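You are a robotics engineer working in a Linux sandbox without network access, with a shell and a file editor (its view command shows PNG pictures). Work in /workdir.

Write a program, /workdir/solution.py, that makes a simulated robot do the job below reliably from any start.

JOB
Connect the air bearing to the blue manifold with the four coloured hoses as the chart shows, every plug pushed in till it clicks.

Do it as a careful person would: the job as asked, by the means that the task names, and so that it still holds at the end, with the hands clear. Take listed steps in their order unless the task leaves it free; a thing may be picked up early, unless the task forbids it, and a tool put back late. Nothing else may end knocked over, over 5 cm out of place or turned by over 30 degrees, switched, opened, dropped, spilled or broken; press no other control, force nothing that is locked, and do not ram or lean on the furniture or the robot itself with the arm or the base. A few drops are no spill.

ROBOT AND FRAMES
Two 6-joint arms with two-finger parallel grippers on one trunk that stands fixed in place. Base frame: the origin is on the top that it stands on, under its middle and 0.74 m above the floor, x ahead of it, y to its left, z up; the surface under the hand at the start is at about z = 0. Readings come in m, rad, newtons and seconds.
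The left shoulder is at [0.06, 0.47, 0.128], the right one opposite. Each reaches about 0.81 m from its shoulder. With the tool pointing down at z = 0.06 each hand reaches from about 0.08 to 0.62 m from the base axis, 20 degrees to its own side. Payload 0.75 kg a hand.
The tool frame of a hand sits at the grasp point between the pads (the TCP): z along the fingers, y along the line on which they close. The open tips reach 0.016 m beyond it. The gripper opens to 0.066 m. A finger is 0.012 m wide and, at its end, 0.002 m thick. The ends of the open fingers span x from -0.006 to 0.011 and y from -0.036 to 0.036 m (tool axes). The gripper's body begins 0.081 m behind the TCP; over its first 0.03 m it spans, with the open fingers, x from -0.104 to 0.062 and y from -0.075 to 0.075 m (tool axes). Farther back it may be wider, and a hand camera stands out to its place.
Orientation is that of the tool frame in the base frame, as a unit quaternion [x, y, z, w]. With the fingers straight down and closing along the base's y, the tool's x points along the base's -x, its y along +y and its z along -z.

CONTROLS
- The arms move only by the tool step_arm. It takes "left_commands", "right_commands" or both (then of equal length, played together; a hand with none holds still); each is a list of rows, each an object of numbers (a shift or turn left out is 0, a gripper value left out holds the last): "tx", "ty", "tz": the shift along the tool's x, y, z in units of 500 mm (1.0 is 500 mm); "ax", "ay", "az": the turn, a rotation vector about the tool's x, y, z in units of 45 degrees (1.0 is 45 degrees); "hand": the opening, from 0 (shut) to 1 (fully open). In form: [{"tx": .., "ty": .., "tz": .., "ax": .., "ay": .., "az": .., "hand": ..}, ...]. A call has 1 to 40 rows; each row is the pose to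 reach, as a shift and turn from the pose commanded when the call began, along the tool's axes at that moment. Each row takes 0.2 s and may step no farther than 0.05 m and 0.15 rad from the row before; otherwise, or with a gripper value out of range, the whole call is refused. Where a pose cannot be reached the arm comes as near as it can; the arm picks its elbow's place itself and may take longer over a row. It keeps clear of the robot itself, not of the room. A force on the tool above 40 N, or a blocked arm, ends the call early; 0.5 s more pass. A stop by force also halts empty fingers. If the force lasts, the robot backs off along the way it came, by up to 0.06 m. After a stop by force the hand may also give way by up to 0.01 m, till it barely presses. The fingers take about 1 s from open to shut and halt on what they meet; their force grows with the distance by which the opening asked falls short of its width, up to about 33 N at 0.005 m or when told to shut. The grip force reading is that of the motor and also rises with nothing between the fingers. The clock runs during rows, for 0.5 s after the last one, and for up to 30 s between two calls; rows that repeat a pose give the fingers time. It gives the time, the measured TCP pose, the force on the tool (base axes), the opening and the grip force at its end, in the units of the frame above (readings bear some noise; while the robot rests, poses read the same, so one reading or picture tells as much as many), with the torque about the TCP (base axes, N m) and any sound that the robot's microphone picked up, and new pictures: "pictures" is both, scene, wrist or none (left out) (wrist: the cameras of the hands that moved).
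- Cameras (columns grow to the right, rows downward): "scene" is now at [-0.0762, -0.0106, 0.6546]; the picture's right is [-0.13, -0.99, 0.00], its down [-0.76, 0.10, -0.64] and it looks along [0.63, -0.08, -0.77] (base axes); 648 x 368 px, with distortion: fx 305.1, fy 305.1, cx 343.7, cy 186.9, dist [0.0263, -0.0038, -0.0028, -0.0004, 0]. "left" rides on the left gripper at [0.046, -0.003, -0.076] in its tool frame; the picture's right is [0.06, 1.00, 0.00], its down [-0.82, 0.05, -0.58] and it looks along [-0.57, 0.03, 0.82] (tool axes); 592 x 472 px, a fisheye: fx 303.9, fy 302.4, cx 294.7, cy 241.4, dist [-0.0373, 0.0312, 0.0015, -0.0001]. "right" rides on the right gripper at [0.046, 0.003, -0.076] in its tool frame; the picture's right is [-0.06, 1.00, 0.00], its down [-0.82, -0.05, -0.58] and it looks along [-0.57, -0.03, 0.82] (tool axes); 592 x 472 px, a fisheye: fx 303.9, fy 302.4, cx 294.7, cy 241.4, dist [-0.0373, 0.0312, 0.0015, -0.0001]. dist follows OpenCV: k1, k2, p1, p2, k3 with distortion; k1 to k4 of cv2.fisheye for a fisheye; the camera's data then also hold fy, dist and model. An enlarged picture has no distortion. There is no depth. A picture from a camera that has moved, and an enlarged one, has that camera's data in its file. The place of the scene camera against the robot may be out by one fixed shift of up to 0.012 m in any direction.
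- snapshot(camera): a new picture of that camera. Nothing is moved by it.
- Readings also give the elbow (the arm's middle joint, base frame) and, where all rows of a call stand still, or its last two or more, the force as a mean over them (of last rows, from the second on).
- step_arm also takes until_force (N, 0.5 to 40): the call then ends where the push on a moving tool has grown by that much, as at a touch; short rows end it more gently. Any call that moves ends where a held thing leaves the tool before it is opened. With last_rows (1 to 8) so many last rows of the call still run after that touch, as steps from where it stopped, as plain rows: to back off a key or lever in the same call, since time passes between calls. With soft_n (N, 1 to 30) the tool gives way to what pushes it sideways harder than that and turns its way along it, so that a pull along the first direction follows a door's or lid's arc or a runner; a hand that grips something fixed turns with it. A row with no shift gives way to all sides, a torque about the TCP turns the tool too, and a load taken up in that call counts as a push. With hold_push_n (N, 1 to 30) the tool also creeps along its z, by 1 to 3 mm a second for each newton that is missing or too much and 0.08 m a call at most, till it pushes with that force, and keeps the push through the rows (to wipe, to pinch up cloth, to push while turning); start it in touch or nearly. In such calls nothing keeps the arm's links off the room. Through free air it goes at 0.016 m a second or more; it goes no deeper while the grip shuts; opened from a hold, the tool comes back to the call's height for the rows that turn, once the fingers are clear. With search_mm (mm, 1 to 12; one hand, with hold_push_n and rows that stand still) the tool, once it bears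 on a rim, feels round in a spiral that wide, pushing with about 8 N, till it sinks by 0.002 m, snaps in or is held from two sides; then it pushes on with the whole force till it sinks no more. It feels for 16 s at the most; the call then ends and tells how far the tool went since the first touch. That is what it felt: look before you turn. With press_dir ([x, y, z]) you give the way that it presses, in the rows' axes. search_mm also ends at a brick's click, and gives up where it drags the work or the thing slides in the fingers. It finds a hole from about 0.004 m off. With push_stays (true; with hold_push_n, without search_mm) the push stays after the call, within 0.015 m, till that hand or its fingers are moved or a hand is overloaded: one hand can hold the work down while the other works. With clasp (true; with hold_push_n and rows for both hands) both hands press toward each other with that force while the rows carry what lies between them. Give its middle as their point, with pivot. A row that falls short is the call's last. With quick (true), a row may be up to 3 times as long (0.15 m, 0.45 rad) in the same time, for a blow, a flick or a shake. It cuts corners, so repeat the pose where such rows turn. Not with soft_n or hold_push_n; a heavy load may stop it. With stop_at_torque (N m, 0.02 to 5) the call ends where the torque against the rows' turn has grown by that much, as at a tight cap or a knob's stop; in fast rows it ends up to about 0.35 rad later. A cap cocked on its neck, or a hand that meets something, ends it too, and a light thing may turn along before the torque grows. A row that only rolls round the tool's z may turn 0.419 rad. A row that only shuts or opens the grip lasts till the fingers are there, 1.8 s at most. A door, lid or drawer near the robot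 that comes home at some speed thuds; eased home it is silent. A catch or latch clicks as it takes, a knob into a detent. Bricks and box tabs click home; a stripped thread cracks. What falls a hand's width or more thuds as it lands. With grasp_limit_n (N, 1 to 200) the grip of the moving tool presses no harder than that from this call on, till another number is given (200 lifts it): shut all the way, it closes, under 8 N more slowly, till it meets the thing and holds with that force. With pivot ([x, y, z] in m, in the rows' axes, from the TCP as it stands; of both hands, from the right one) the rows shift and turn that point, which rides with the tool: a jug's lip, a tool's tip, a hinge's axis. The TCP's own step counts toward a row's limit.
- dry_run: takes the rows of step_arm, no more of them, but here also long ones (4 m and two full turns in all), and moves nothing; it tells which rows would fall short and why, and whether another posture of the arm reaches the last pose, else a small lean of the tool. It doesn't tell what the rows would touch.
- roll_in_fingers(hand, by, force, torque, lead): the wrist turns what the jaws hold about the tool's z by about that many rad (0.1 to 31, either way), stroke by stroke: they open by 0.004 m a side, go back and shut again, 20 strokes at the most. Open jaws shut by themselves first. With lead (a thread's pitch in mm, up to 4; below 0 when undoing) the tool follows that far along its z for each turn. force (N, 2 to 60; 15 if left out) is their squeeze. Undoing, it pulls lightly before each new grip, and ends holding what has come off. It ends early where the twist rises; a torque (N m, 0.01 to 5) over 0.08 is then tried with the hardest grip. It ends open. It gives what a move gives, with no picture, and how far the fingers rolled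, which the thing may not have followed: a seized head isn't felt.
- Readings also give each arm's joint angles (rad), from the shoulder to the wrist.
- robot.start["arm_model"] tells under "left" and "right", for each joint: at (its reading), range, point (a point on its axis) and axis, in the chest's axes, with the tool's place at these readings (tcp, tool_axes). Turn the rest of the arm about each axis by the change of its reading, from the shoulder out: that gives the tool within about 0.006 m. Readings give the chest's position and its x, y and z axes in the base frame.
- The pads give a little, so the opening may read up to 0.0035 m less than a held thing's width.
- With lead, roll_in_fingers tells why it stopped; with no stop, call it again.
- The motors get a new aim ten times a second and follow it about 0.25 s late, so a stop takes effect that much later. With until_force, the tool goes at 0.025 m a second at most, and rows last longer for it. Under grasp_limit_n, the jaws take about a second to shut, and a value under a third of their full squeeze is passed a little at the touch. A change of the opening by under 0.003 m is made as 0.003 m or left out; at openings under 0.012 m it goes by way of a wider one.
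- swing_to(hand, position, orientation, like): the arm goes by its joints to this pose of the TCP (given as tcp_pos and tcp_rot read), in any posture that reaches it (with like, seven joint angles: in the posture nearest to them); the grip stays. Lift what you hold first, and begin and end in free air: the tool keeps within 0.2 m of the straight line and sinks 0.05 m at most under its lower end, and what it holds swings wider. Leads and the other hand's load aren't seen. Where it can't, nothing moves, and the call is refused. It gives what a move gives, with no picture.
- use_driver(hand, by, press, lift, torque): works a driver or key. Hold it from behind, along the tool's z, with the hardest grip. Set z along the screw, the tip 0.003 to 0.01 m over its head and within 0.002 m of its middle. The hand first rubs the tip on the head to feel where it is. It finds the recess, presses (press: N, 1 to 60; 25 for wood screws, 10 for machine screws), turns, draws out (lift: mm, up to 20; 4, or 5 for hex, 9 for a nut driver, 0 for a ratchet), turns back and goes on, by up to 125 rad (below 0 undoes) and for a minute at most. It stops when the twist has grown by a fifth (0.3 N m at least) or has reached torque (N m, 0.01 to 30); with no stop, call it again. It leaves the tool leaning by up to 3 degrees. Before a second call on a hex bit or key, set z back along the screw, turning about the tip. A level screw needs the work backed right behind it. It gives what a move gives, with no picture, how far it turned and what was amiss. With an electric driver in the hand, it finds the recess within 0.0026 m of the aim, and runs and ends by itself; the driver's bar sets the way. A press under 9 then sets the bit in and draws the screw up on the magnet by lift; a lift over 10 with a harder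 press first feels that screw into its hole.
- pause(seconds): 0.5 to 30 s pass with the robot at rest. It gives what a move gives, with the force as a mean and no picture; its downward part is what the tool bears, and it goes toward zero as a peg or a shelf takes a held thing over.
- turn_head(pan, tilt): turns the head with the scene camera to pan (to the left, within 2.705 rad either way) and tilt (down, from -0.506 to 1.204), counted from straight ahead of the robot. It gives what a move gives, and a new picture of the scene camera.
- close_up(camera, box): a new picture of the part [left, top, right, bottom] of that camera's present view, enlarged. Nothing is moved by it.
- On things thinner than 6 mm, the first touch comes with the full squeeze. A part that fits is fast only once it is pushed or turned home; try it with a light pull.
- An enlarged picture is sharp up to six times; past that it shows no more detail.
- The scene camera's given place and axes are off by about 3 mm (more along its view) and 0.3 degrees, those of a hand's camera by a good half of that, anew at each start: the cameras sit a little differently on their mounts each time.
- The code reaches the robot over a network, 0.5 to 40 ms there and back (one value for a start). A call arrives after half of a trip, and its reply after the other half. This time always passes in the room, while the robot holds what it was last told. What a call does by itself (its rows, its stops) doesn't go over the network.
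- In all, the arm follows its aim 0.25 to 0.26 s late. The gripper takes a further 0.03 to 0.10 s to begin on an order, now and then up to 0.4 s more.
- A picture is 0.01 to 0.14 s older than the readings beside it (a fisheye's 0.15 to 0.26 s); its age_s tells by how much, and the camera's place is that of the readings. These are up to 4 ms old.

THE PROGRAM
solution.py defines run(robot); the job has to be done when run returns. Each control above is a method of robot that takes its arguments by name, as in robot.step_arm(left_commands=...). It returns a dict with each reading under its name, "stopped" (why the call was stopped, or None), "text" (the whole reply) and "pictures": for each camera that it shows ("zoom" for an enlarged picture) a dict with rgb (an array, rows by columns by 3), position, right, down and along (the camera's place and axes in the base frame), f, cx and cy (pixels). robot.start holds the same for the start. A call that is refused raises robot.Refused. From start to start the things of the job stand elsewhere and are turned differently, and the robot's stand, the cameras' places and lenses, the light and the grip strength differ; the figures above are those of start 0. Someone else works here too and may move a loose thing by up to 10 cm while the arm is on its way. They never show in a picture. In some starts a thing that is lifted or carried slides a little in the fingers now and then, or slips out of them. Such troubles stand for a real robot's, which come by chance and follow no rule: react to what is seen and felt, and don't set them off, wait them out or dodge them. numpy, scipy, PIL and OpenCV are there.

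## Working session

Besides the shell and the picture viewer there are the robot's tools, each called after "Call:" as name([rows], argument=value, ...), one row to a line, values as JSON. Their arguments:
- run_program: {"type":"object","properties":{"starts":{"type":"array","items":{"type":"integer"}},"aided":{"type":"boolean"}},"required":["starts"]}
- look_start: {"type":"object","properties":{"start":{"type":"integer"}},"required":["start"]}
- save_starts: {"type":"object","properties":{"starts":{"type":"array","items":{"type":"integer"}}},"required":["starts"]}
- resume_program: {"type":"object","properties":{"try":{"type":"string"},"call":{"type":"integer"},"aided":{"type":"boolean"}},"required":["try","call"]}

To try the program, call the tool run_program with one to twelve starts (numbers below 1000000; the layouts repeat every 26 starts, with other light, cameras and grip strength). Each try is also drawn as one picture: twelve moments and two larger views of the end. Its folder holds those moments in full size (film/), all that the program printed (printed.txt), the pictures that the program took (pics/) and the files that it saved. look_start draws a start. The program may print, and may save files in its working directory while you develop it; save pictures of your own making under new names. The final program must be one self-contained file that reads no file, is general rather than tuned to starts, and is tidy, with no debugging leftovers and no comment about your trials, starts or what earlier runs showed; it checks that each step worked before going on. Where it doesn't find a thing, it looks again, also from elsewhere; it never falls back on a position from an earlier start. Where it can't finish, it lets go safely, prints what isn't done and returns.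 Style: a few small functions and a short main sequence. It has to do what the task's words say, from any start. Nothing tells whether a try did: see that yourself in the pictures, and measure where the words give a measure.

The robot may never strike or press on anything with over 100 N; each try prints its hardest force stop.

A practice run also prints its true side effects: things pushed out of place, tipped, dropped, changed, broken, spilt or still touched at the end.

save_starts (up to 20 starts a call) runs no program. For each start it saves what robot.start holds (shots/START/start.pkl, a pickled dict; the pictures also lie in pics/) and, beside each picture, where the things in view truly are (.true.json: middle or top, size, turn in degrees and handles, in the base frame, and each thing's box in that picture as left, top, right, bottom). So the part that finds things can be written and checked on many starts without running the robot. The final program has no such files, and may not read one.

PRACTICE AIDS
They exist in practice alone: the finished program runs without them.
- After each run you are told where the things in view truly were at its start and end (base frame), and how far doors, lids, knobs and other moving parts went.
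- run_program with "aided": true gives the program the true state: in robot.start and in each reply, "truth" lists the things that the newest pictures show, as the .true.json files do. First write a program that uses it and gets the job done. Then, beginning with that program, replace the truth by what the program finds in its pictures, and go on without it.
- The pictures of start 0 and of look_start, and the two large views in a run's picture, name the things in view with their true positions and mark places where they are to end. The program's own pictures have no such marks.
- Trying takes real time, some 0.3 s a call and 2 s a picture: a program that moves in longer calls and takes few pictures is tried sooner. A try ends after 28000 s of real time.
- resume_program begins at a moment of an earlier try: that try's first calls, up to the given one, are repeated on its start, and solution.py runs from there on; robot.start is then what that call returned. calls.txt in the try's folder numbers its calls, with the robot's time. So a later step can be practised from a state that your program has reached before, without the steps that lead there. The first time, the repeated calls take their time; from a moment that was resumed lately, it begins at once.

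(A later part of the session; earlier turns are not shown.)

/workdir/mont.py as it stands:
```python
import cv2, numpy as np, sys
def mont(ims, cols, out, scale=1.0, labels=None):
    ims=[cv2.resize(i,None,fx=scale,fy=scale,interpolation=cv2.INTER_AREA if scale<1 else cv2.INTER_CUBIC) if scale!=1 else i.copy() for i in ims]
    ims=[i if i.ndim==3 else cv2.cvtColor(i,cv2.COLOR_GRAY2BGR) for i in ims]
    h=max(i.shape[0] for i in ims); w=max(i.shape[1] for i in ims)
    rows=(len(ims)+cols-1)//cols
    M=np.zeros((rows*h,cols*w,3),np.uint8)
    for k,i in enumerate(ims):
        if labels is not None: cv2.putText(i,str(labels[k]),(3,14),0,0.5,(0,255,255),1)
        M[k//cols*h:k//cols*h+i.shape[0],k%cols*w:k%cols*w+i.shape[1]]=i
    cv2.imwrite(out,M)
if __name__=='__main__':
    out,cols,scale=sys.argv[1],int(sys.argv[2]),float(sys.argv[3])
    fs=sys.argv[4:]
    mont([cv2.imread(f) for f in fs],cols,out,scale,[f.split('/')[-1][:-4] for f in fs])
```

View /workdir/tmp/m0.png

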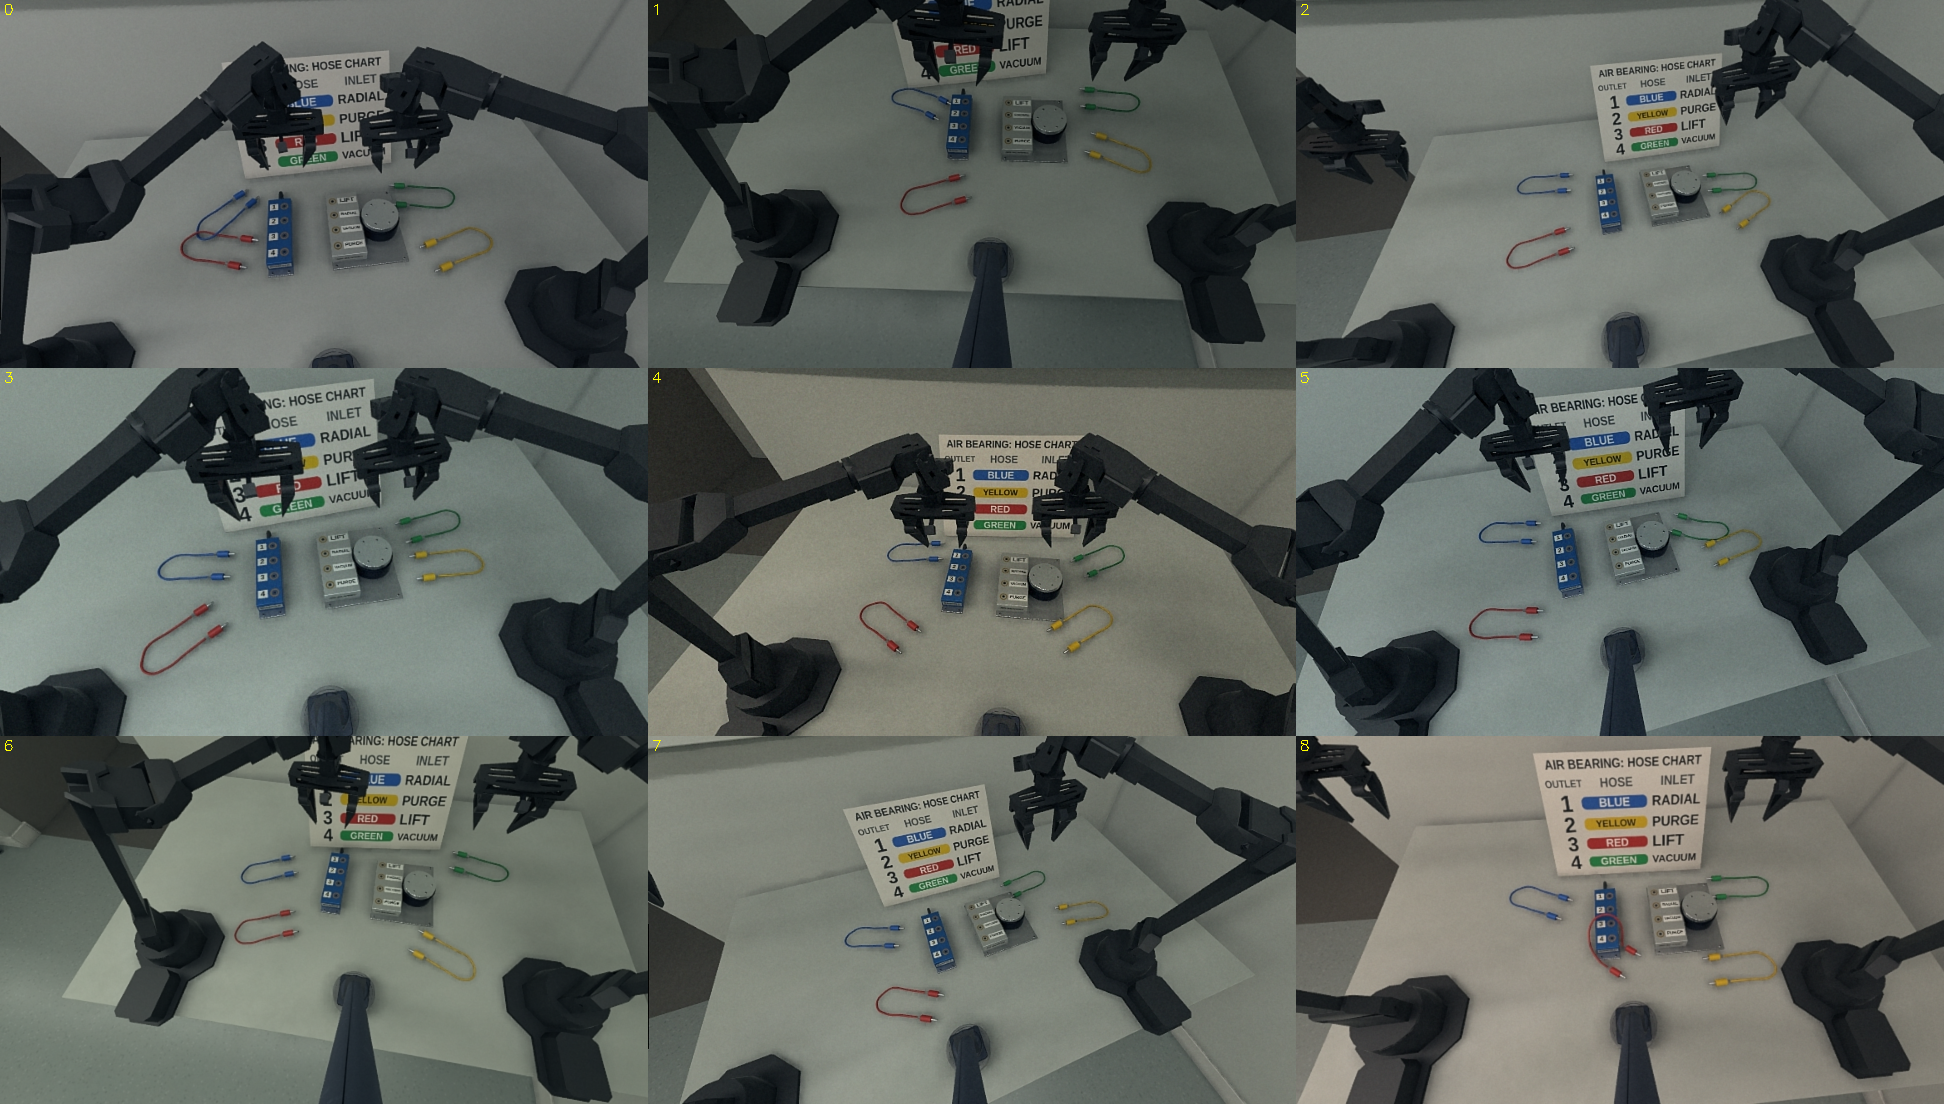

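View /workdir/tmp/m1.png

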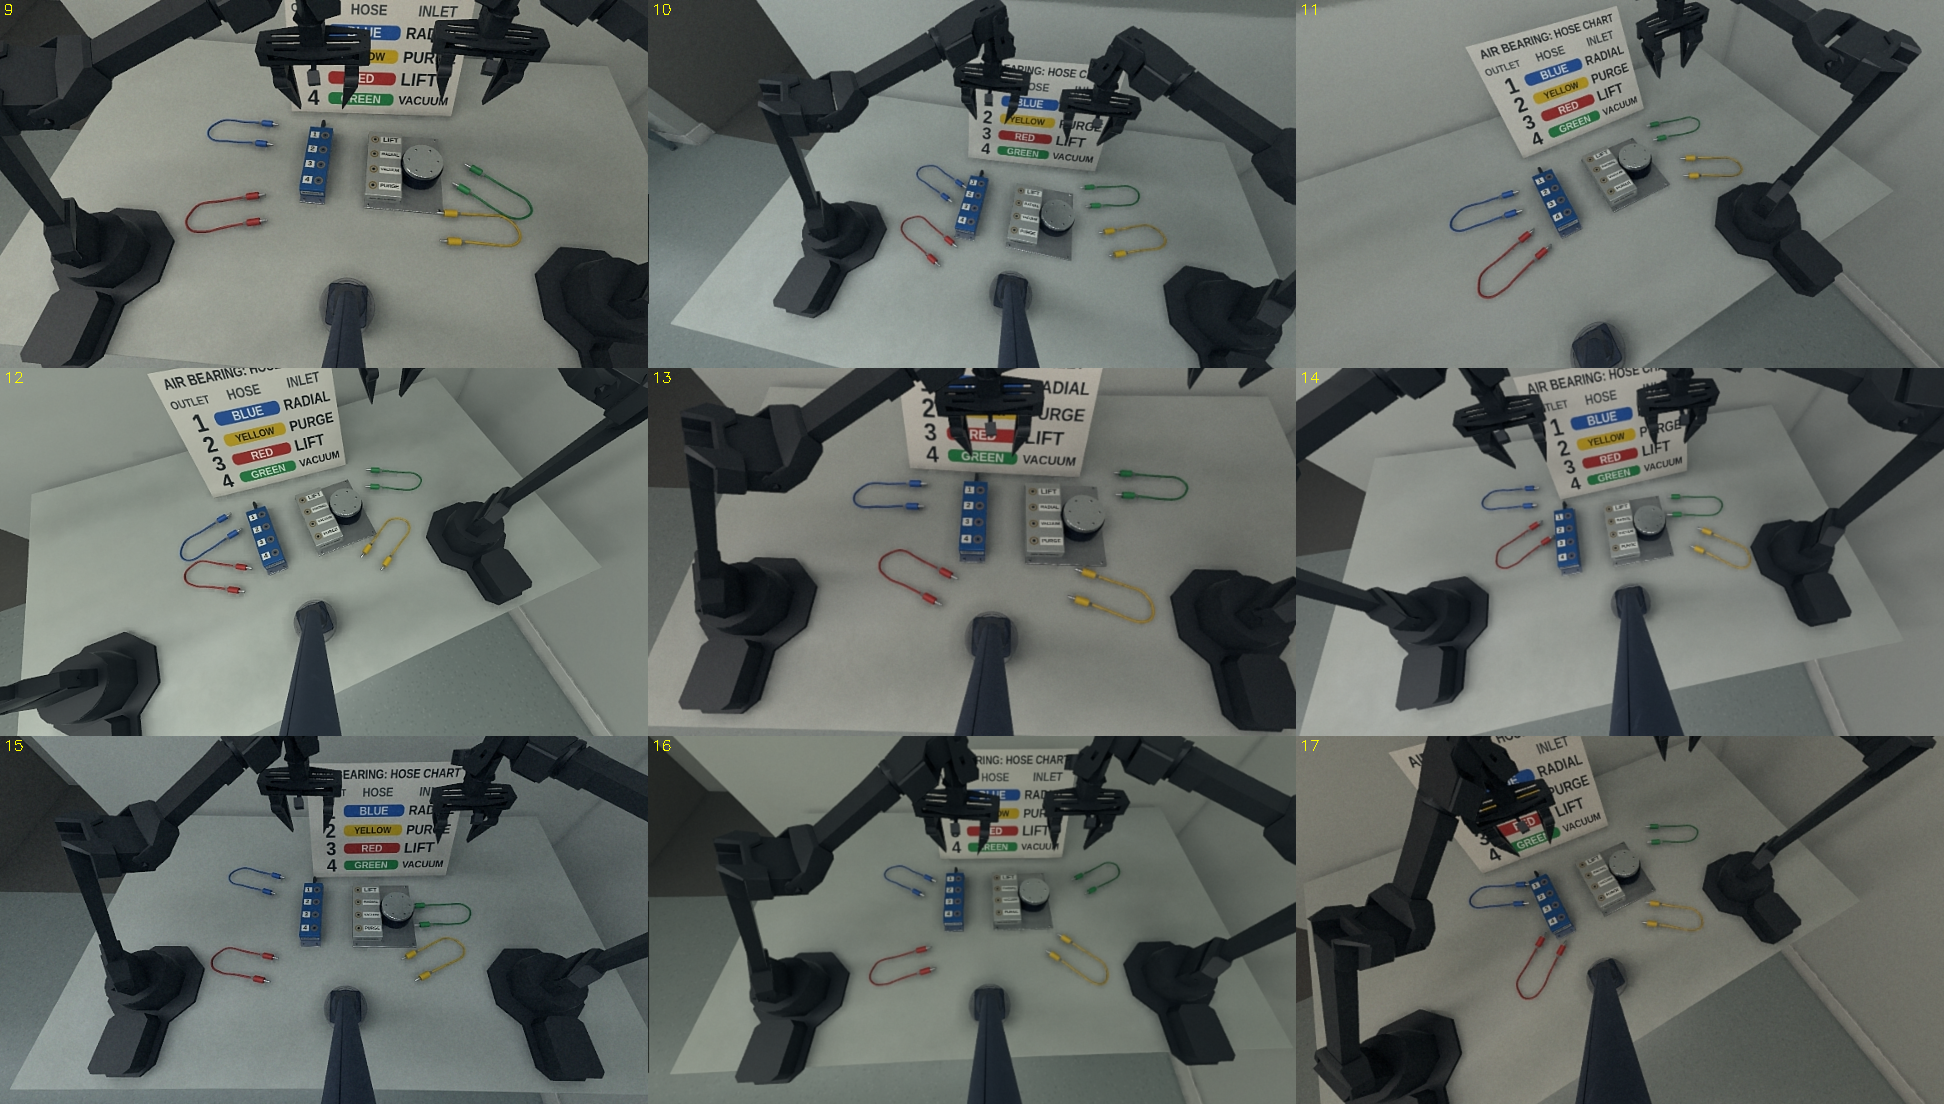

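View /workdir/tmp/m2.png

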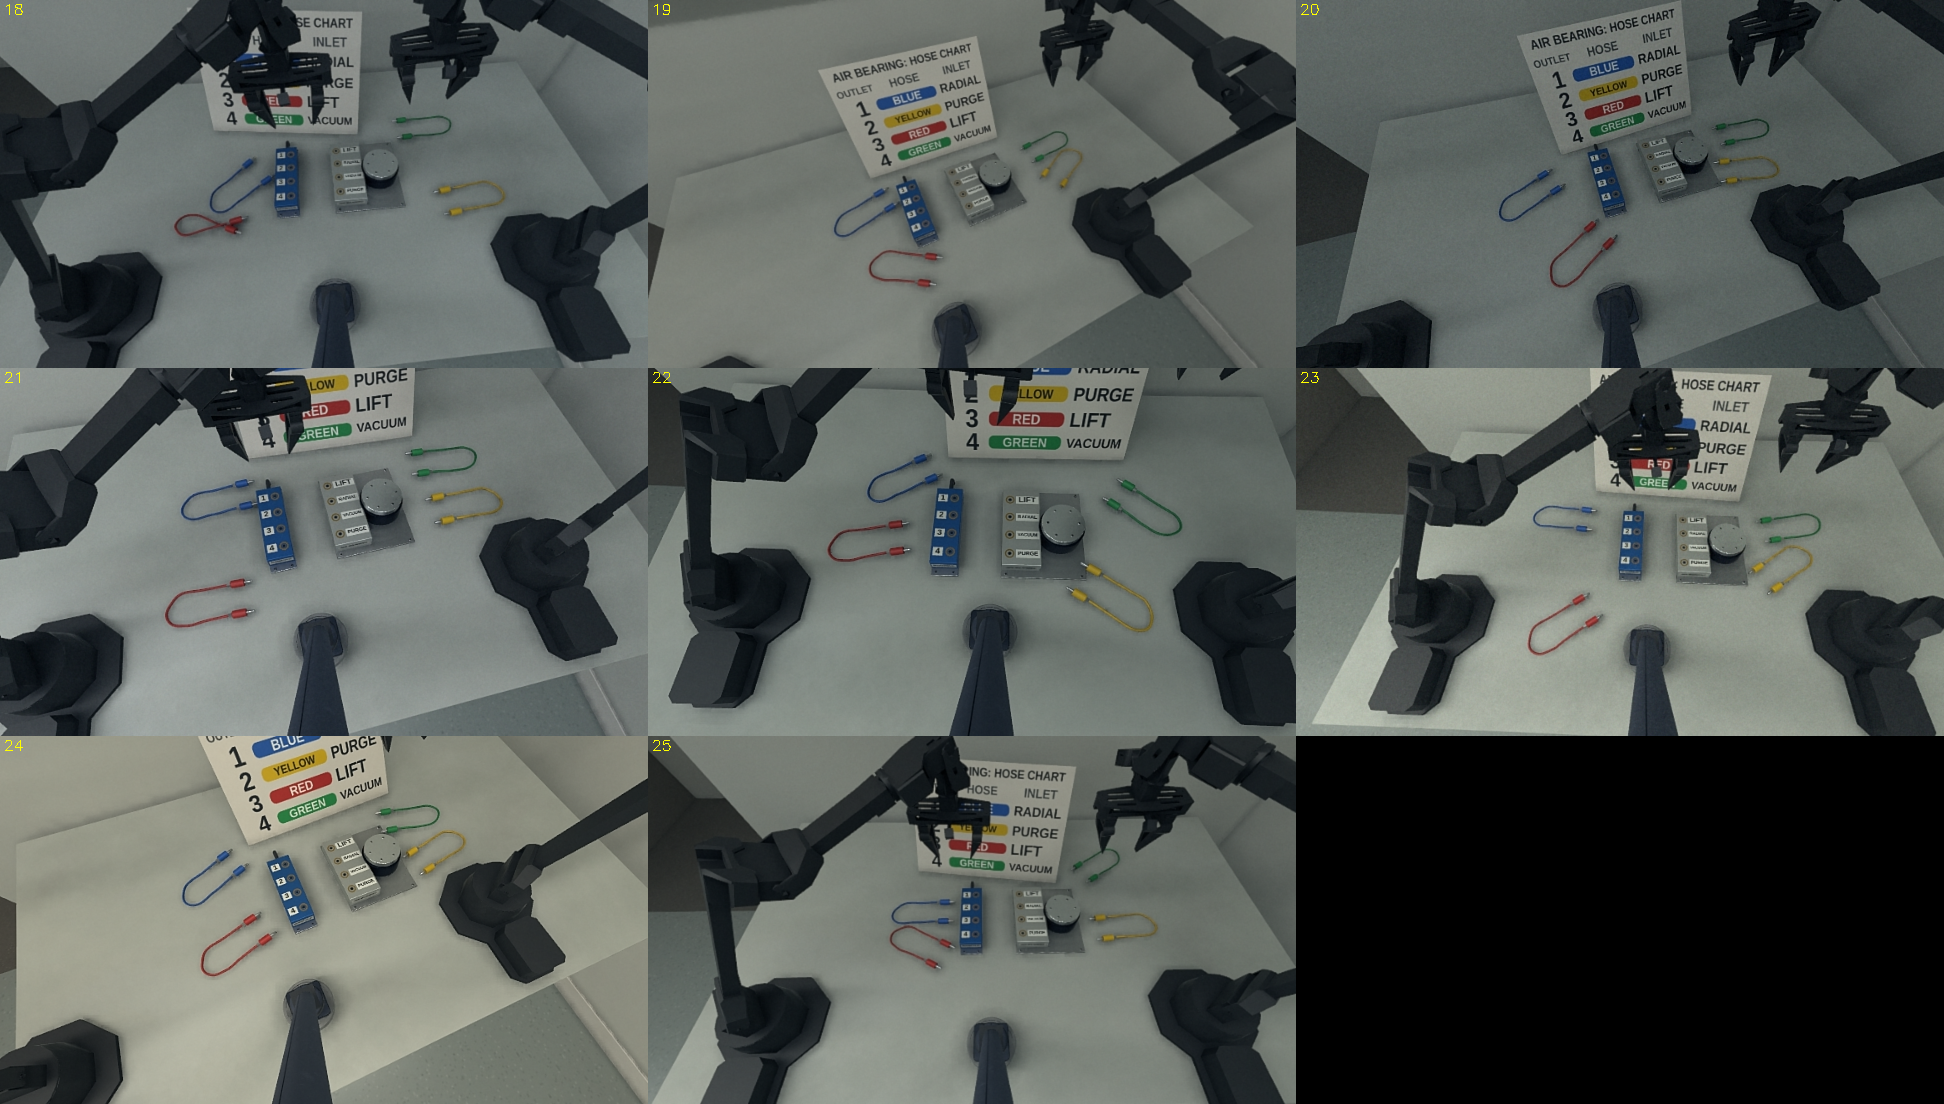

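```bash
cd /workdir; cat > solution.py <<'E'
import numpy as np, pickle, time, sys, os
def run(robot):
    print([a for a in dir(robot) if not a.startswith('_')])
    print(robot.start.get('truth'))
    out=[]
    for cam,box in [('scene',[250,180,420,280]),('scene',[255,185,315,280]),('scene',[315,185,415,275]),('scene',[215,230,275,275]),('right',[200,120,300,220]),('right',[350,0,470,170]),('left',[280,0,400,170])]:
        t=time.time()
        r=robot.close_up(camera=cam,box=box)
        print(time.time()-t, r.keys(), r['text'])
        print({k:(v if k!='rgb' else v.shape) for k,v in r['pictures']['zoom'].items()})
    r=robot.pause(seconds=0.5)
    print(r)
E
```

```text
(no output)
```

Call:
run_program(starts=[0], aided=true)

```text
start 0: the program ran to its end; ended at 1 s after 8 calls; force stops 0; side effects: none; picture: runs/004_start0/film.png
truly, at the start (base frame, m): blue test hose middle [0.381, 0.255, 0.006]; blue hose plug middle [0.427, 0.173, 0.008], turned 36.0 degrees; blue hose plug middle [0.459, 0.204, 0.008], turned 37.0 degrees; yellow test hose middle [0.245, -0.347, 0.004]; yellow hose plug middle [0.189, -0.268, 0.008], turned -167.0 degrees; yellow hose plug middle [0.251, -0.25, 0.008], turned 20.0 degrees; red test hose middle [0.312, 0.272, 0.006]; red hose plug middle [0.251, 0.196, 0.008], turned 161.0 degrees; red hose plug middle [0.317, 0.174, 0.008], turned 164.0 degrees; green test hose middle [0.389, -0.305, 0.004]; green hose plug middle [0.372, -0.209, 0.008], turned 161.0 degrees; green hose plug middle [0.436, -0.22, 0.008], turned 163.0 degrees; hose chart middle [0.617, -0.01, 0.133], turned -88.0 degrees
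truly, at the end (base frame, m): blue test hose middle [0.381, 0.255, 0.006]; blue hose plug middle [0.427, 0.173, 0.008], turned 36.0 degrees; blue hose plug middle [0.459, 0.204, 0.008], turned 37.0 degrees; yellow test hose middle [0.245, -0.347, 0.004]; yellow hose plug middle [0.189, -0.268, 0.008], turned -167.0 degrees; yellow hose plug middle [0.251, -0.25, 0.008], turned 20.0 degrees; red test hose middle [0.312, 0.272, 0.006]; red hose plug middle [0.251, 0.196, 0.008], turned 161.0 degrees; red hose plug middle [0.317, 0.174, 0.008], turned 164.0 degrees; green test hose middle [0.389, -0.305, 0.004]; green hose plug middle [0.372, -0.209, 0.008], turned 161.0 degrees; green hose plug middle [0.436, -0.22, 0.008], turned 163.0 degrees; hose chart middle [0.617, -0.01, 0.133], turned -88.0 degrees
ight_ft_force': [1.0, 1.2, 0.6], 'right_mean force': [1.18, 1.64, 1.21], 'right_moment': [-0.11, -0.06, 0.01], 'right_opening': 0.066, 'right_finger_force': 0.0, 'right_joint angles': [0.88, 0.133, 0.0, 1.395, 0.003, 1.63, 0.874], 'right_elbow': [0.1229, -0.394, 0.4169], 'chest position': [0.0, 0.0, 0.1281], 'chest axes': [[1.0, 0.0, 0.0], [0.0, 1.0, 0.0], [0.0, 0.0, 1.0]], 'head pan, tilt': [-0.126, 0.878], 'truth': [{'name': 'blue test hose', 'centre': [0.381, 0.255, 0.006], 'corners': [[0.444, 0.223, 0.008], [0.367, 0.301, 0.003], [0.33, 0.271, 0.008], [0.41, 0.189, 0.009]], 'top_z': 0.009}, {'name': 'blue hose plug', 'centre': [0.427, 0.173, 0.008], 'size': [0.016, 0.016, 0.051], 'yaw': 36.0, 'tilt': 88, 'foot_top_z': [-0.002, 0.018]}, {'name': 'blue hose plug', 'centre': [0.459, 0.204, 0.008], 'size': [0.016, 0.016, 0.051], 'yaw': 37.0, 'tilt': 90, 'foot_top_z': [-0.001, 0.017]}, {'name': 'yellow test hose', 'centre': [0.245, -0.347, 0.004], 'corners': [[0.275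, -0.387, 0.003], [0.257, -0.273, 0.008], [0.196, -0.29, 0.008], [0.233, -0.399, 0.003]], 'top_z': 0.008}, {'name': 'yellow hose plug', 'centre': [0.189, -0.268, 0.008], 'size': [0.016, 0.016, 0.051], 'yaw': -167.0, 'tilt': 90, 'foot_top_z': [0.0, 0.016]}, {'name': 'yellow hose plug', 'centre': [0.251, -0.25, 0.008], 'size': [0.016, 0.016, 0.051], 'yaw': 20.0, 'tilt': 90, 'foot_top_z': [0.0, 0.016]}, {'name': 'red test hose', 'centre': [0.312, 0.272, 0.006], 'corners': [[0.349, 0.301, 0.008], [0.302, 0.324, 0.005], [0.259, 0.218, 0.008], [0.324, 0.197, 0.008]], 'top_z': 0.008}, {'name': 'red hose plug', 'centre': [0.251, 0.196, 0.008], 'size': [0.016, 0.016, 0.051], 'yaw': 161.0, 'tilt': 90, 'foot_top_z': [-0.001, 0.017]}, {'name': 'red hose plug', 'centre': [0.317, 0.174, 0.008], 'size': [0.016, 0.016, 0.051], 'yaw': 164.0, 'tilt': 90, 'foot_top_z': [-0.001, 0.017]}, {'name': 'green test hose', 'centre': [0.389, -0.305, 0.004], 'corners': [[0.432, -0.244, 0.008], [0.368, -0.233, 0.008], [0.362, -0.348, 0.003], [0.401, -0.359, 0.003]], 'top_z': 0.008}, {'name': 'green hose plug', 'centre': [0.372, -0.209, 0.008], 'size': [0.016, 0.016, 0.051], 'yaw': 161.0, 'tilt': 90, 'foot_top_z': [0.0, 0.016]}, {'name': 'green hose plug', 'centre': [0.436, -0.22, 0.008], 'size': [0.016, 0.016, 0.051], 'yaw': 163.0, 'tilt': 90, 'foot_top_z': [0.0, 0.016]}, {'name': 'hose chart', 'centre': [0.617, -0.01, 0.133], 'size': [0.42, 0.193, 0.265], 'yaw': -88.0, 'tilt': 0, 'foot_top_z': [0.0, 0.265]}], 'pictures': {}}
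```

```bash
cd /workdir; ls -R runs/004_start0; cut -c1-600 runs/004_start0/printed.txt | head -40; cat runs/004_start0/calls.txt; python3 mont.py tmp/a.png 3 0.8 runs/004_start0/pics/*zoom*.png
```

```text
runs/004_start0:
calls.txt
film
film.png
pics
printed.txt
solution.py

runs/004_start0/film:
00_0s.png
01_0s.png
02_0s.png
03_0s.png
04_0s.png
05_0s.png
06_1s.png
07_1s.png
08_1s.png
09_1s.png
10_1s.png
11_1s.png

runs/004_start0/pics:
000_left.json
000_left.png
000_right.json
000_right.png
000_scene.json
000_scene.png
001_zoom.json
001_zoom.png
002_zoom.json
002_zoom.png
003_zoom.json
003_zoom.png
004_zoom.json
004_zoom.png
005_zoom.json
005_zoom.png
006_zoom.json
006_zoom.png
007_zoom.json
007_zoom.png
['Refused', 'start']
[{'name': 'blue test hose', 'centre': [0.381, 0.255, 0.006], 'corners': [[0.444, 0.223, 0.008], [0.367, 0.301, 0.003], [0.33, 0.271, 0.008], [0.41, 0.189, 0.009]], 'top_z': 0.009}, {'name': 'blue hose plug', 'centre': [0.427, 0.173, 0.008], 'size': [0.016, 0.016, 0.051], 'yaw': 36.0, 'tilt': 88, 'foot_top_z': [-0.002, 0.018]}, {'name': 'blue hose plug', 'centre': [0.459, 0.204, 0.008], 'size': [0.016, 0.016, 0.051], 'yaw': 37.0, 'tilt': 90, 'foot_top_z': [-0.001, 0.017]}, {'name': 'yellow test hose', 'centre': [0.245, -0.347, 0.004], 'corners': [[0.275, -0.387, 0.003], [0.257, -0.273, 0.008], 
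1.1064097881317139 dict_keys(['stopped', 'text', '3.72 times; it has an f, cx and cy of its own', 'truth', 'pictures']) 3.72 times; it has an f, cx and cy of its own
{'position': array([-0.0762, -0.0106,  0.6546]), 'right': array([-0.1256, -0.9921,  0.    ]), 'down': array([-0.7629,  0.0966, -0.6392]), 'along': array([ 0.6342, -0.0803, -0.769 ]), 'f': 1135.8, 'cx': 355.9, 'cy': 25.5, 'age_s': 0.041, 'rgb': (372, 648, 3)}
0.7215981483459473 dict_keys(['stopped', 'text', '3.92 times; it has an f, cx and cy of its own', 'truth', 'pictures']) 3.92 times; it has an f, cx and cy of its own
{'position': array([-0.0762, -0.0106,  0.6546]), 'right': array([-0.1256, -0.9921,  0.    ]), 'down': array([-0.7629,  0.0966, -0.6392]), 'along': array([ 0.6342, -0.0803, -0.769 ]), 'f': 1195.2, 'cx': 553.3, 'cy': 7.4, 'age_s': 0.014, 'rgb': (372, 648, 3)}
0.5911552906036377 dict_keys(['stopped', 'text', '4.13 times; it has an f, cx and cy of its own', 'truth', 'pictures']) 4.13 times; it has an f, cx and cy of its own
{'position': array([-0.0762, -0.0106,  0.6546]), 'right': array([-0.1256, -0.9921,  0.    ]), 'down': array([-0.7629,  0.0966, -0.6392]), 'along': array([ 0.6342, -0.0803, -0.769 ]), 'f': 1261.1, 'cx': 236.0, 'cy': 7.8, 'age_s': 0.044, 'rgb': (372, 648, 3)}
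0.6825144290924072 dict_keys(['stopped', 'text', '8.27 times; it has an f, cx and cy of its own', 'truth', 'pictures']) 8.27 times; it has an f, cx and cy of its own
{'position': array([-0.0762, -0.0106,  0.6546]), 'right': array([-0.1256, -0.9921,  0.    ]), 'down': array([-0.7629,  0.0966, -0.6392]), 'along': array([ 0.6342, -0.0803, -0.769 ]), 'f': 2522.3, 'cx': 1136.5, 'cy': -355.8, 'age_s': 0.041, 'rgb': (372, 648, 3)}
0.9745345115661621 dict_keys(['stopped', 'text', '5.22 times; it has an f, cx and cy of its own', 'truth', 'pictures']) 5.22 times; it has an f, cx and cy of its own
{'position': array([ 0.2664, -0.1617,  0.3075]), 'right': array([ 0.0547,  0.9985, -0.0104]), 'down': array([ 0.8247, -0.0394,  0.5642]), 'along': array([ 0.5629, -0.0395, -0.8256]), 'f': 1586.9, 'cx': 554.3, 'cy': 704.5, 'age_s': 0.222, 'rgb': (592, 592, 3)}
1.0984578132629395 dict_keys(['stopped', 'text', '1.97 times; it has an f, cx and cy of its own', 'truth', 'pictures']) 1.97 times; it has an f, cx and cy of its own
{'position': array([ 0.2664, -0.1617,  0.3075]), 'right': array([ 0.0547,  0.9985, -0.0104]), 'down': array([ 0.8247, -0.0394,  0.5642]), 'along': array([ 0.5629, -0.0395, -0.8256]), 'f': 597.4, 'cx': -27.0, 'cy': 737.5, 'age_s': 0.229, 'rgb': (592, 592, 3)}
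0.9820559024810791 dict_keys(['stopped', 'text', '2.25 times; it has an f, cx and cy of its own', 'truth', 'pictures']) 2.25 times; it has an f, cx and cy of its own
{'position': array([0.3024, 0.053 , 0.3074]), 'right': array([-0.0519,  0.9985,  0.0159]), 'down': array([0.8237, 0.0338, 0.5661]), 'along': array([ 0.5646,  0.0425, -0.8242]), 'f': 684.4, 'cx': 153.2, 'cy': 757.0, 'age_s': 0.236, 'rgb': (592, 592, 3)}
{'stopped': None, 'text': 'time_s: 1.3\nleft_tcp_pos: [0.348, 0.0555, 0.2292]\nleft_tcp_rot: [0.004, 1.0, 0.007, -0.004]\nleft_ft_force: [7.1, -9.4, 5.7]\nleft_mean force: [7.2, -10.45, 6.65]\nleft_moment: [0.23, 0.17, 0.02]\nleft_opening: 0.066\nleft_finger_force: 0.0\nleft_joint angles: [0.963, 0.616, 0.0, 0.648, 0.0, 1.894, 0.956]\nleft_elbow: [0.187, 0.288, 0.338]\nright_tcp_pos: [0.3114, -0.1649, 0.2306]\nright_tcp_rot: [-0.003, 1.0, -0.005, -0.006]\nright_ft_force: [1.0, 1.2, 0.6]\nright_mean force: [1.18, 1.64, 1.21]\nright_moment: [-0.11, -0.06, 0.01]\nright_opening: 0.066\nright_finge
1 0.0 s close_up
2 0.1 s close_up
3 0.1 s close_up
4 0.1 s close_up
5 0.2 s close_up
6 0.2 s close_up
7 0.2 s close_up
8 1.3 s pause
```

View /workdir/tmp/a.png

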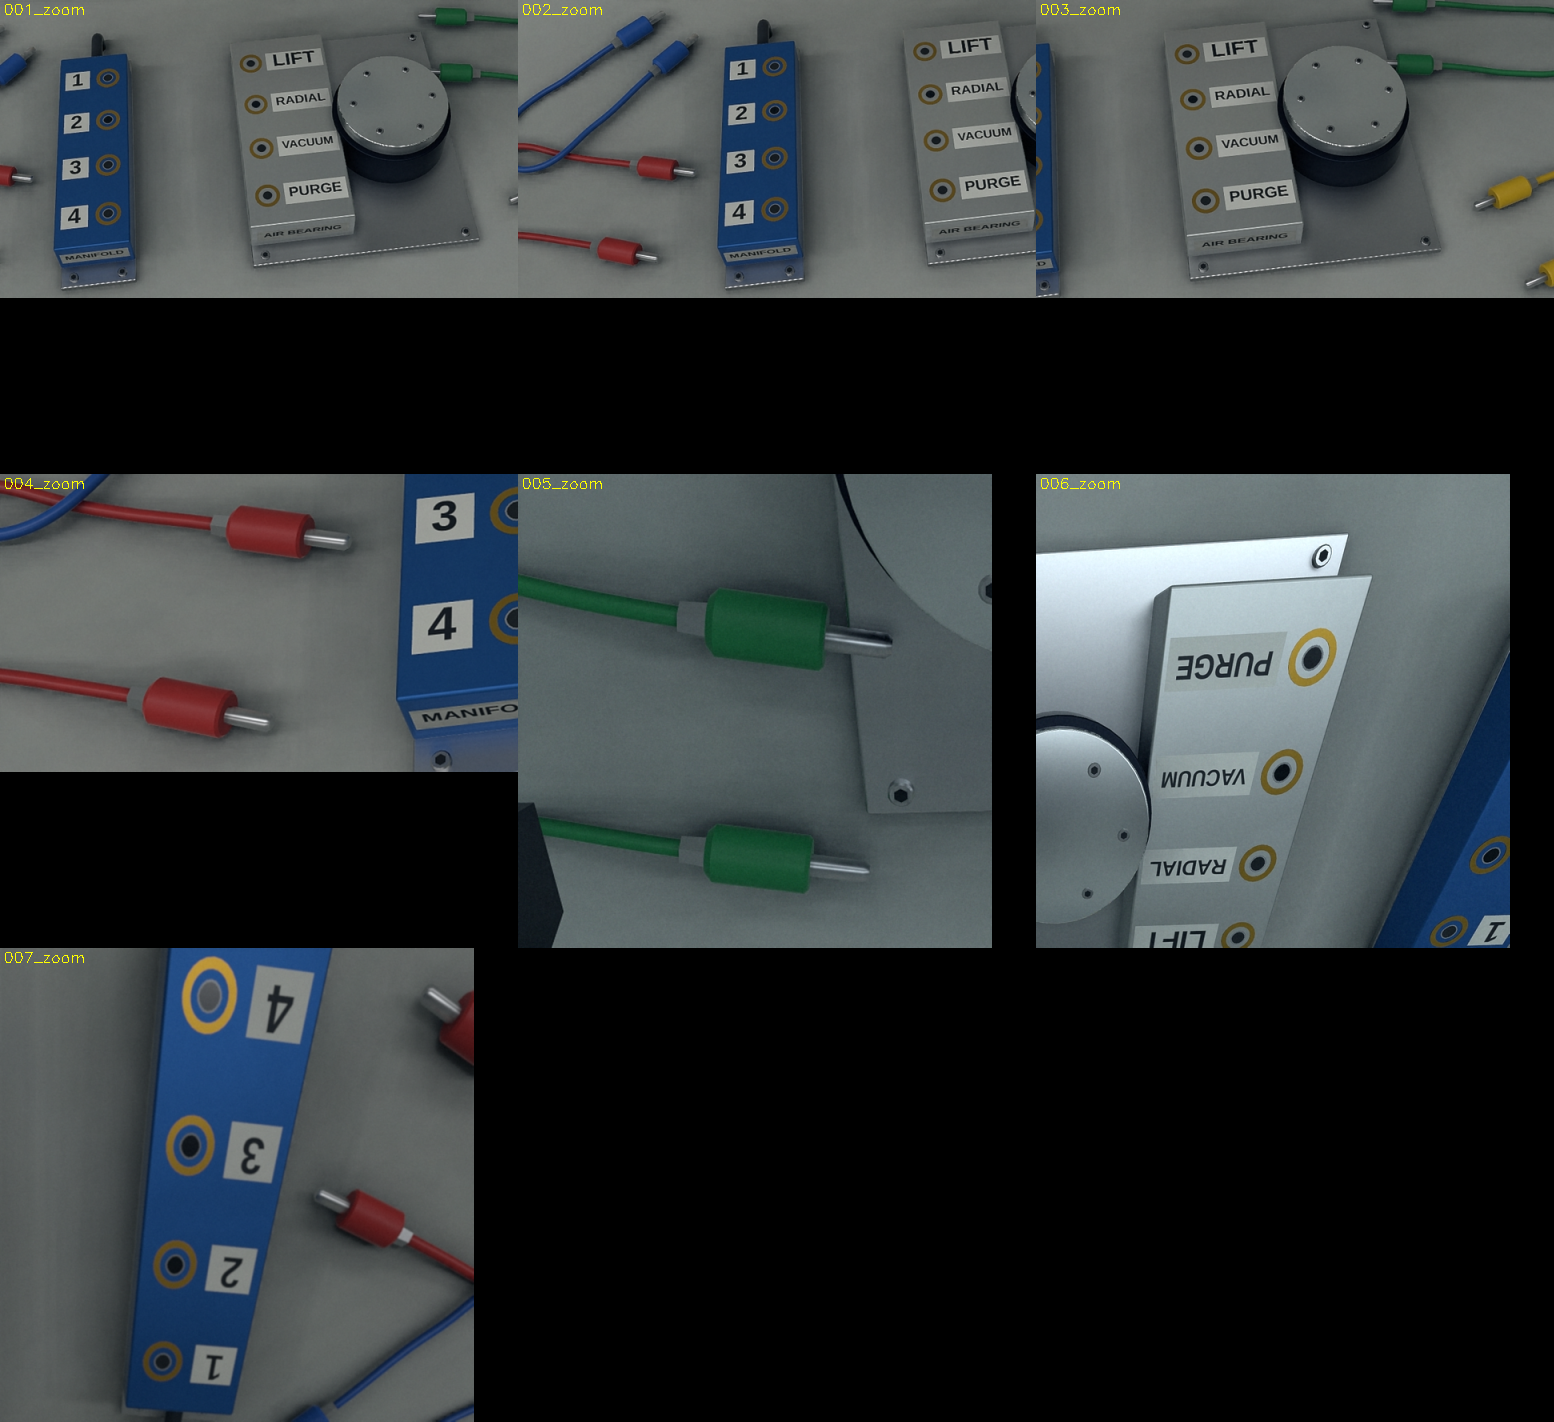

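View /workdir/runs/004_start0/film.png

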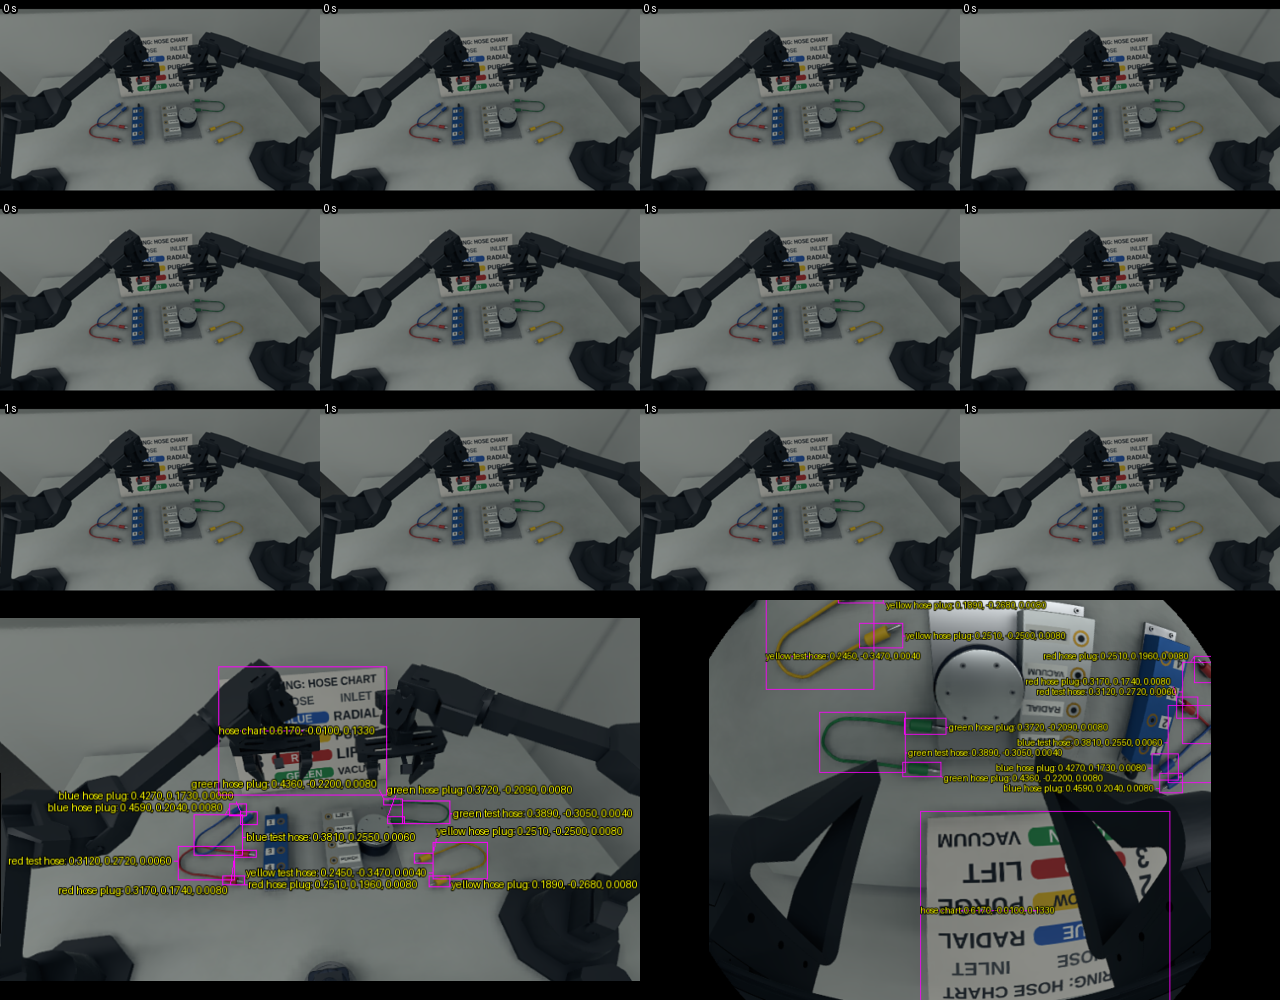

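```bash
cd /workdir; mkdir -p exp; cat > exp/base.py <<'E'
import numpy as np, cv2, time, pickle
from scipy.spatial.transform import Rotation as Rot
np.set_printoptions(precision=4, suppress=True, linewidth=200)
def unit(v): v=np.asarray(v,float); return v/np.linalg.norm(v)
def frame(z,x):
    z=unit(z); x=unit(np.asarray(x,float)-z*np.dot(x,z)); return np.column_stack([x,np.cross(z,x),z])
def hdir(deg): return np.array([np.cos(np.radians(deg)),np.sin(np.radians(deg)),0])
UP=np.array([0,0,1.])
def project(pic,P):
    q=(np.atleast_2d(P)-pic['position'])@np.column_stack([pic['right'],pic['down'],pic['along']])
    K=np.array([[pic['f'],0,pic['cx']],[0,pic.get('fy',pic['f']),pic['cy']],[0,0,1.]])
    if pic.get('model')=='fisheye':
        return cv2.fisheye.projectPoints(q.reshape(-1,1,3),np.zeros(3),np.zeros(3),K,np.array(pic['dist'],float))[0].reshape(-1,2)
    return cv2.projectPoints(q.reshape(-1,1,3),np.zeros(3),np.zeros(3),K,np.array(pic.get('dist',np.zeros(5)),float))[0].reshape(-1,2)
def rays(pic,uv):
    uv=np.asarray(uv,float).reshape(-1,1,2)
    K=np.array([[pic['f'],0,pic['cx']],[0,pic.get('fy',pic['f']),pic['cy']],[0,0,1.]])
    if pic.get('model')=='fisheye': n=cv2.fisheye.undistortPoints(uv,K,np.array(pic['dist'],float))
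    else: n=cv2.undistortPoints(uv,K,np.array(pic.get('dist',np.zeros(5)),float))
    n=n.reshape(-1,2); d=n[:,:1]*pic['right']+n[:,1:]*pic['down']+pic['along']
    return d/np.linalg.norm(d,axis=1,keepdims=True)
def onplane(pic,uv,z):
    d=rays(pic,uv); return pic['position']+d*((z-pic['position'][2])/d[:,2:])
class Bot:
    def __init__(s,robot): s.robot=robot; s.r=dict(robot.start); s.log=[]
    def call(s,name,**k):
        t=time.time(); r=getattr(s.robot,name)(**k); s.r.update({a:b for a,b in r.items()})
        s.dt=time.time()-t
        return r
    def pose(s,h): return np.array(s.r[h+'_tcp_pos']),Rot.from_quat(s.r[h+'_tcp_rot']).as_matrix()
    def rows(s,h,p,R,hand=None,step=0.03,turn=0.12,hold=0):
        p0,R0=s.pose(h); d=R0.T@(np.asarray(p)-p0); w=Rot.from_matrix(R0.T@R).as_rotvec() if R is not None else np.zeros(3)
        n=int(max(1,np.ceil(np.linalg.norm(d)/step),np.ceil(np.linalg.norm(w)/turn)))
        out=[]
        for i in list(range(1,n+1))+[n]*hold:
            f=i/n; row=dict(zip(['tx','ty','tz','ax','ay','az'],map(float,np.r_[d*f/0.5,w*f/(np.pi/4)])))
            if hand is not None: row['hand']=hand
            out.append(row)
        return out
    def move(s,h,p,R=None,hand=None,step=0.03,turn=0.12,hold=0,**k):
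        r=s.call('step_arm',**{h+'_commands':s.rows(h,p,R,hand,step,turn,hold)},**k)
        p1,R1=s.pose(h)
        print(f"t={r['time_s']} {h} at {p1} err {(p1-p)*1000} rot {np.degrees(Rot.from_matrix(R1@R.T).as_rotvec()) if R is not None else ''} F {r[h+'_ft_force']} open {r[h+'_opening']} stop {r['stopped']} real {s.dt:.1f}")
        return r
    def grip(s,h,v,**k):
        r=s.call('step_arm',**{h+'_commands':[{'hand':v}]},**k); print('grip',r[h+'_opening'],r[h+'_finger_force'],r['stopped']); return r
    def snap(s,c): return s.call('snapshot',camera=c)['pictures'][c]
    def zoom(s,c,pic,P,half):
        u,v=project(pic,P)[0]; H,W=pic['rgb'].shape[:2]
        hw=half*(648/372 if c=='scene' else 1)
        u=min(max(u,hw),W-hw); v=min(max(v,half),H-half)
        return s.call('close_up',camera=c,box=[int(u-hw),int(v-half),int(u+hw),int(v+half)])['pictures']['zoom']
E
cat > exp/e1.py <<'E'
def run(robot):
    b=Bot(robot)
    T=robot.start['truth']
    r=b.call('swing_to',hand='right',position=[0.3,-0.4,0.3],orientation=Rot.from_matrix(frame(-UP,hdir(200))).as_quat().tolist()); print(r['text'])
    r=b.call('turn_head',pan=0.1,tilt=0.95); sc=r['pictures']['scene']
    # gripper from the side
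    b.move('left',[0.25,0.0,0.2],frame(hdir(-90)*0.707-UP*0.707,-UP),hold=2)
    b.zoom('scene',sc,[0.25,0.06,0.26],80)
    b.move('left',[0.25,0.0,0.3],frame(hdir(-90),[-0.77,0,-0.64]),hold=2)
    b.zoom('scene',sc,[0.25,0.1,0.3],80)
    pl=[t for t in T if t['name']=='red hose plug']
    c=np.array(pl[1]['centre']); a=hdir(pl[1]['yaw']+90); 
    hose=np.array([t for t in T if t['name']=='red test hose'][0]['centre'])
    if a@(c-hose)<0: a=-a
    print(c,a)
    R=frame(-UP,-a)
    b.move('left',c+[0,0,0.12],R,hold=2,pictures='wrist')
    b.move('left',c+[0,0,0.05],R,hand=0.6,hold=2,pictures='wrist')
    b.zoom('scene',sc,c+[0,0,0.03],35)
    b.move('left',c+[0,0,0.012],R,hand=0.6,step=0.01,hold=2,pictures='wrist')
    b.zoom('scene',sc,c,35)
    b.grip('left',0,pictures='wrist')
    b.zoom('scene',sc,c,35)
    b.move('left',c+[0,0,0.12],R,pictures='both')
    b.move('left',[0.28,0.1,0.36],R,pictures='both')
    for i in range(6):
        b.zoom('scene',sc,[0.28,0.1,0.22],90)
        b.call('pause',seconds=0.7)
        print([(t['name'],t['centre'],t.get('tilt')) for t in b.r['truth'] if 'red' in t['name']])
E
cat exp/base.py exp/e1.py > solution.py
```

```text
(no output)
```

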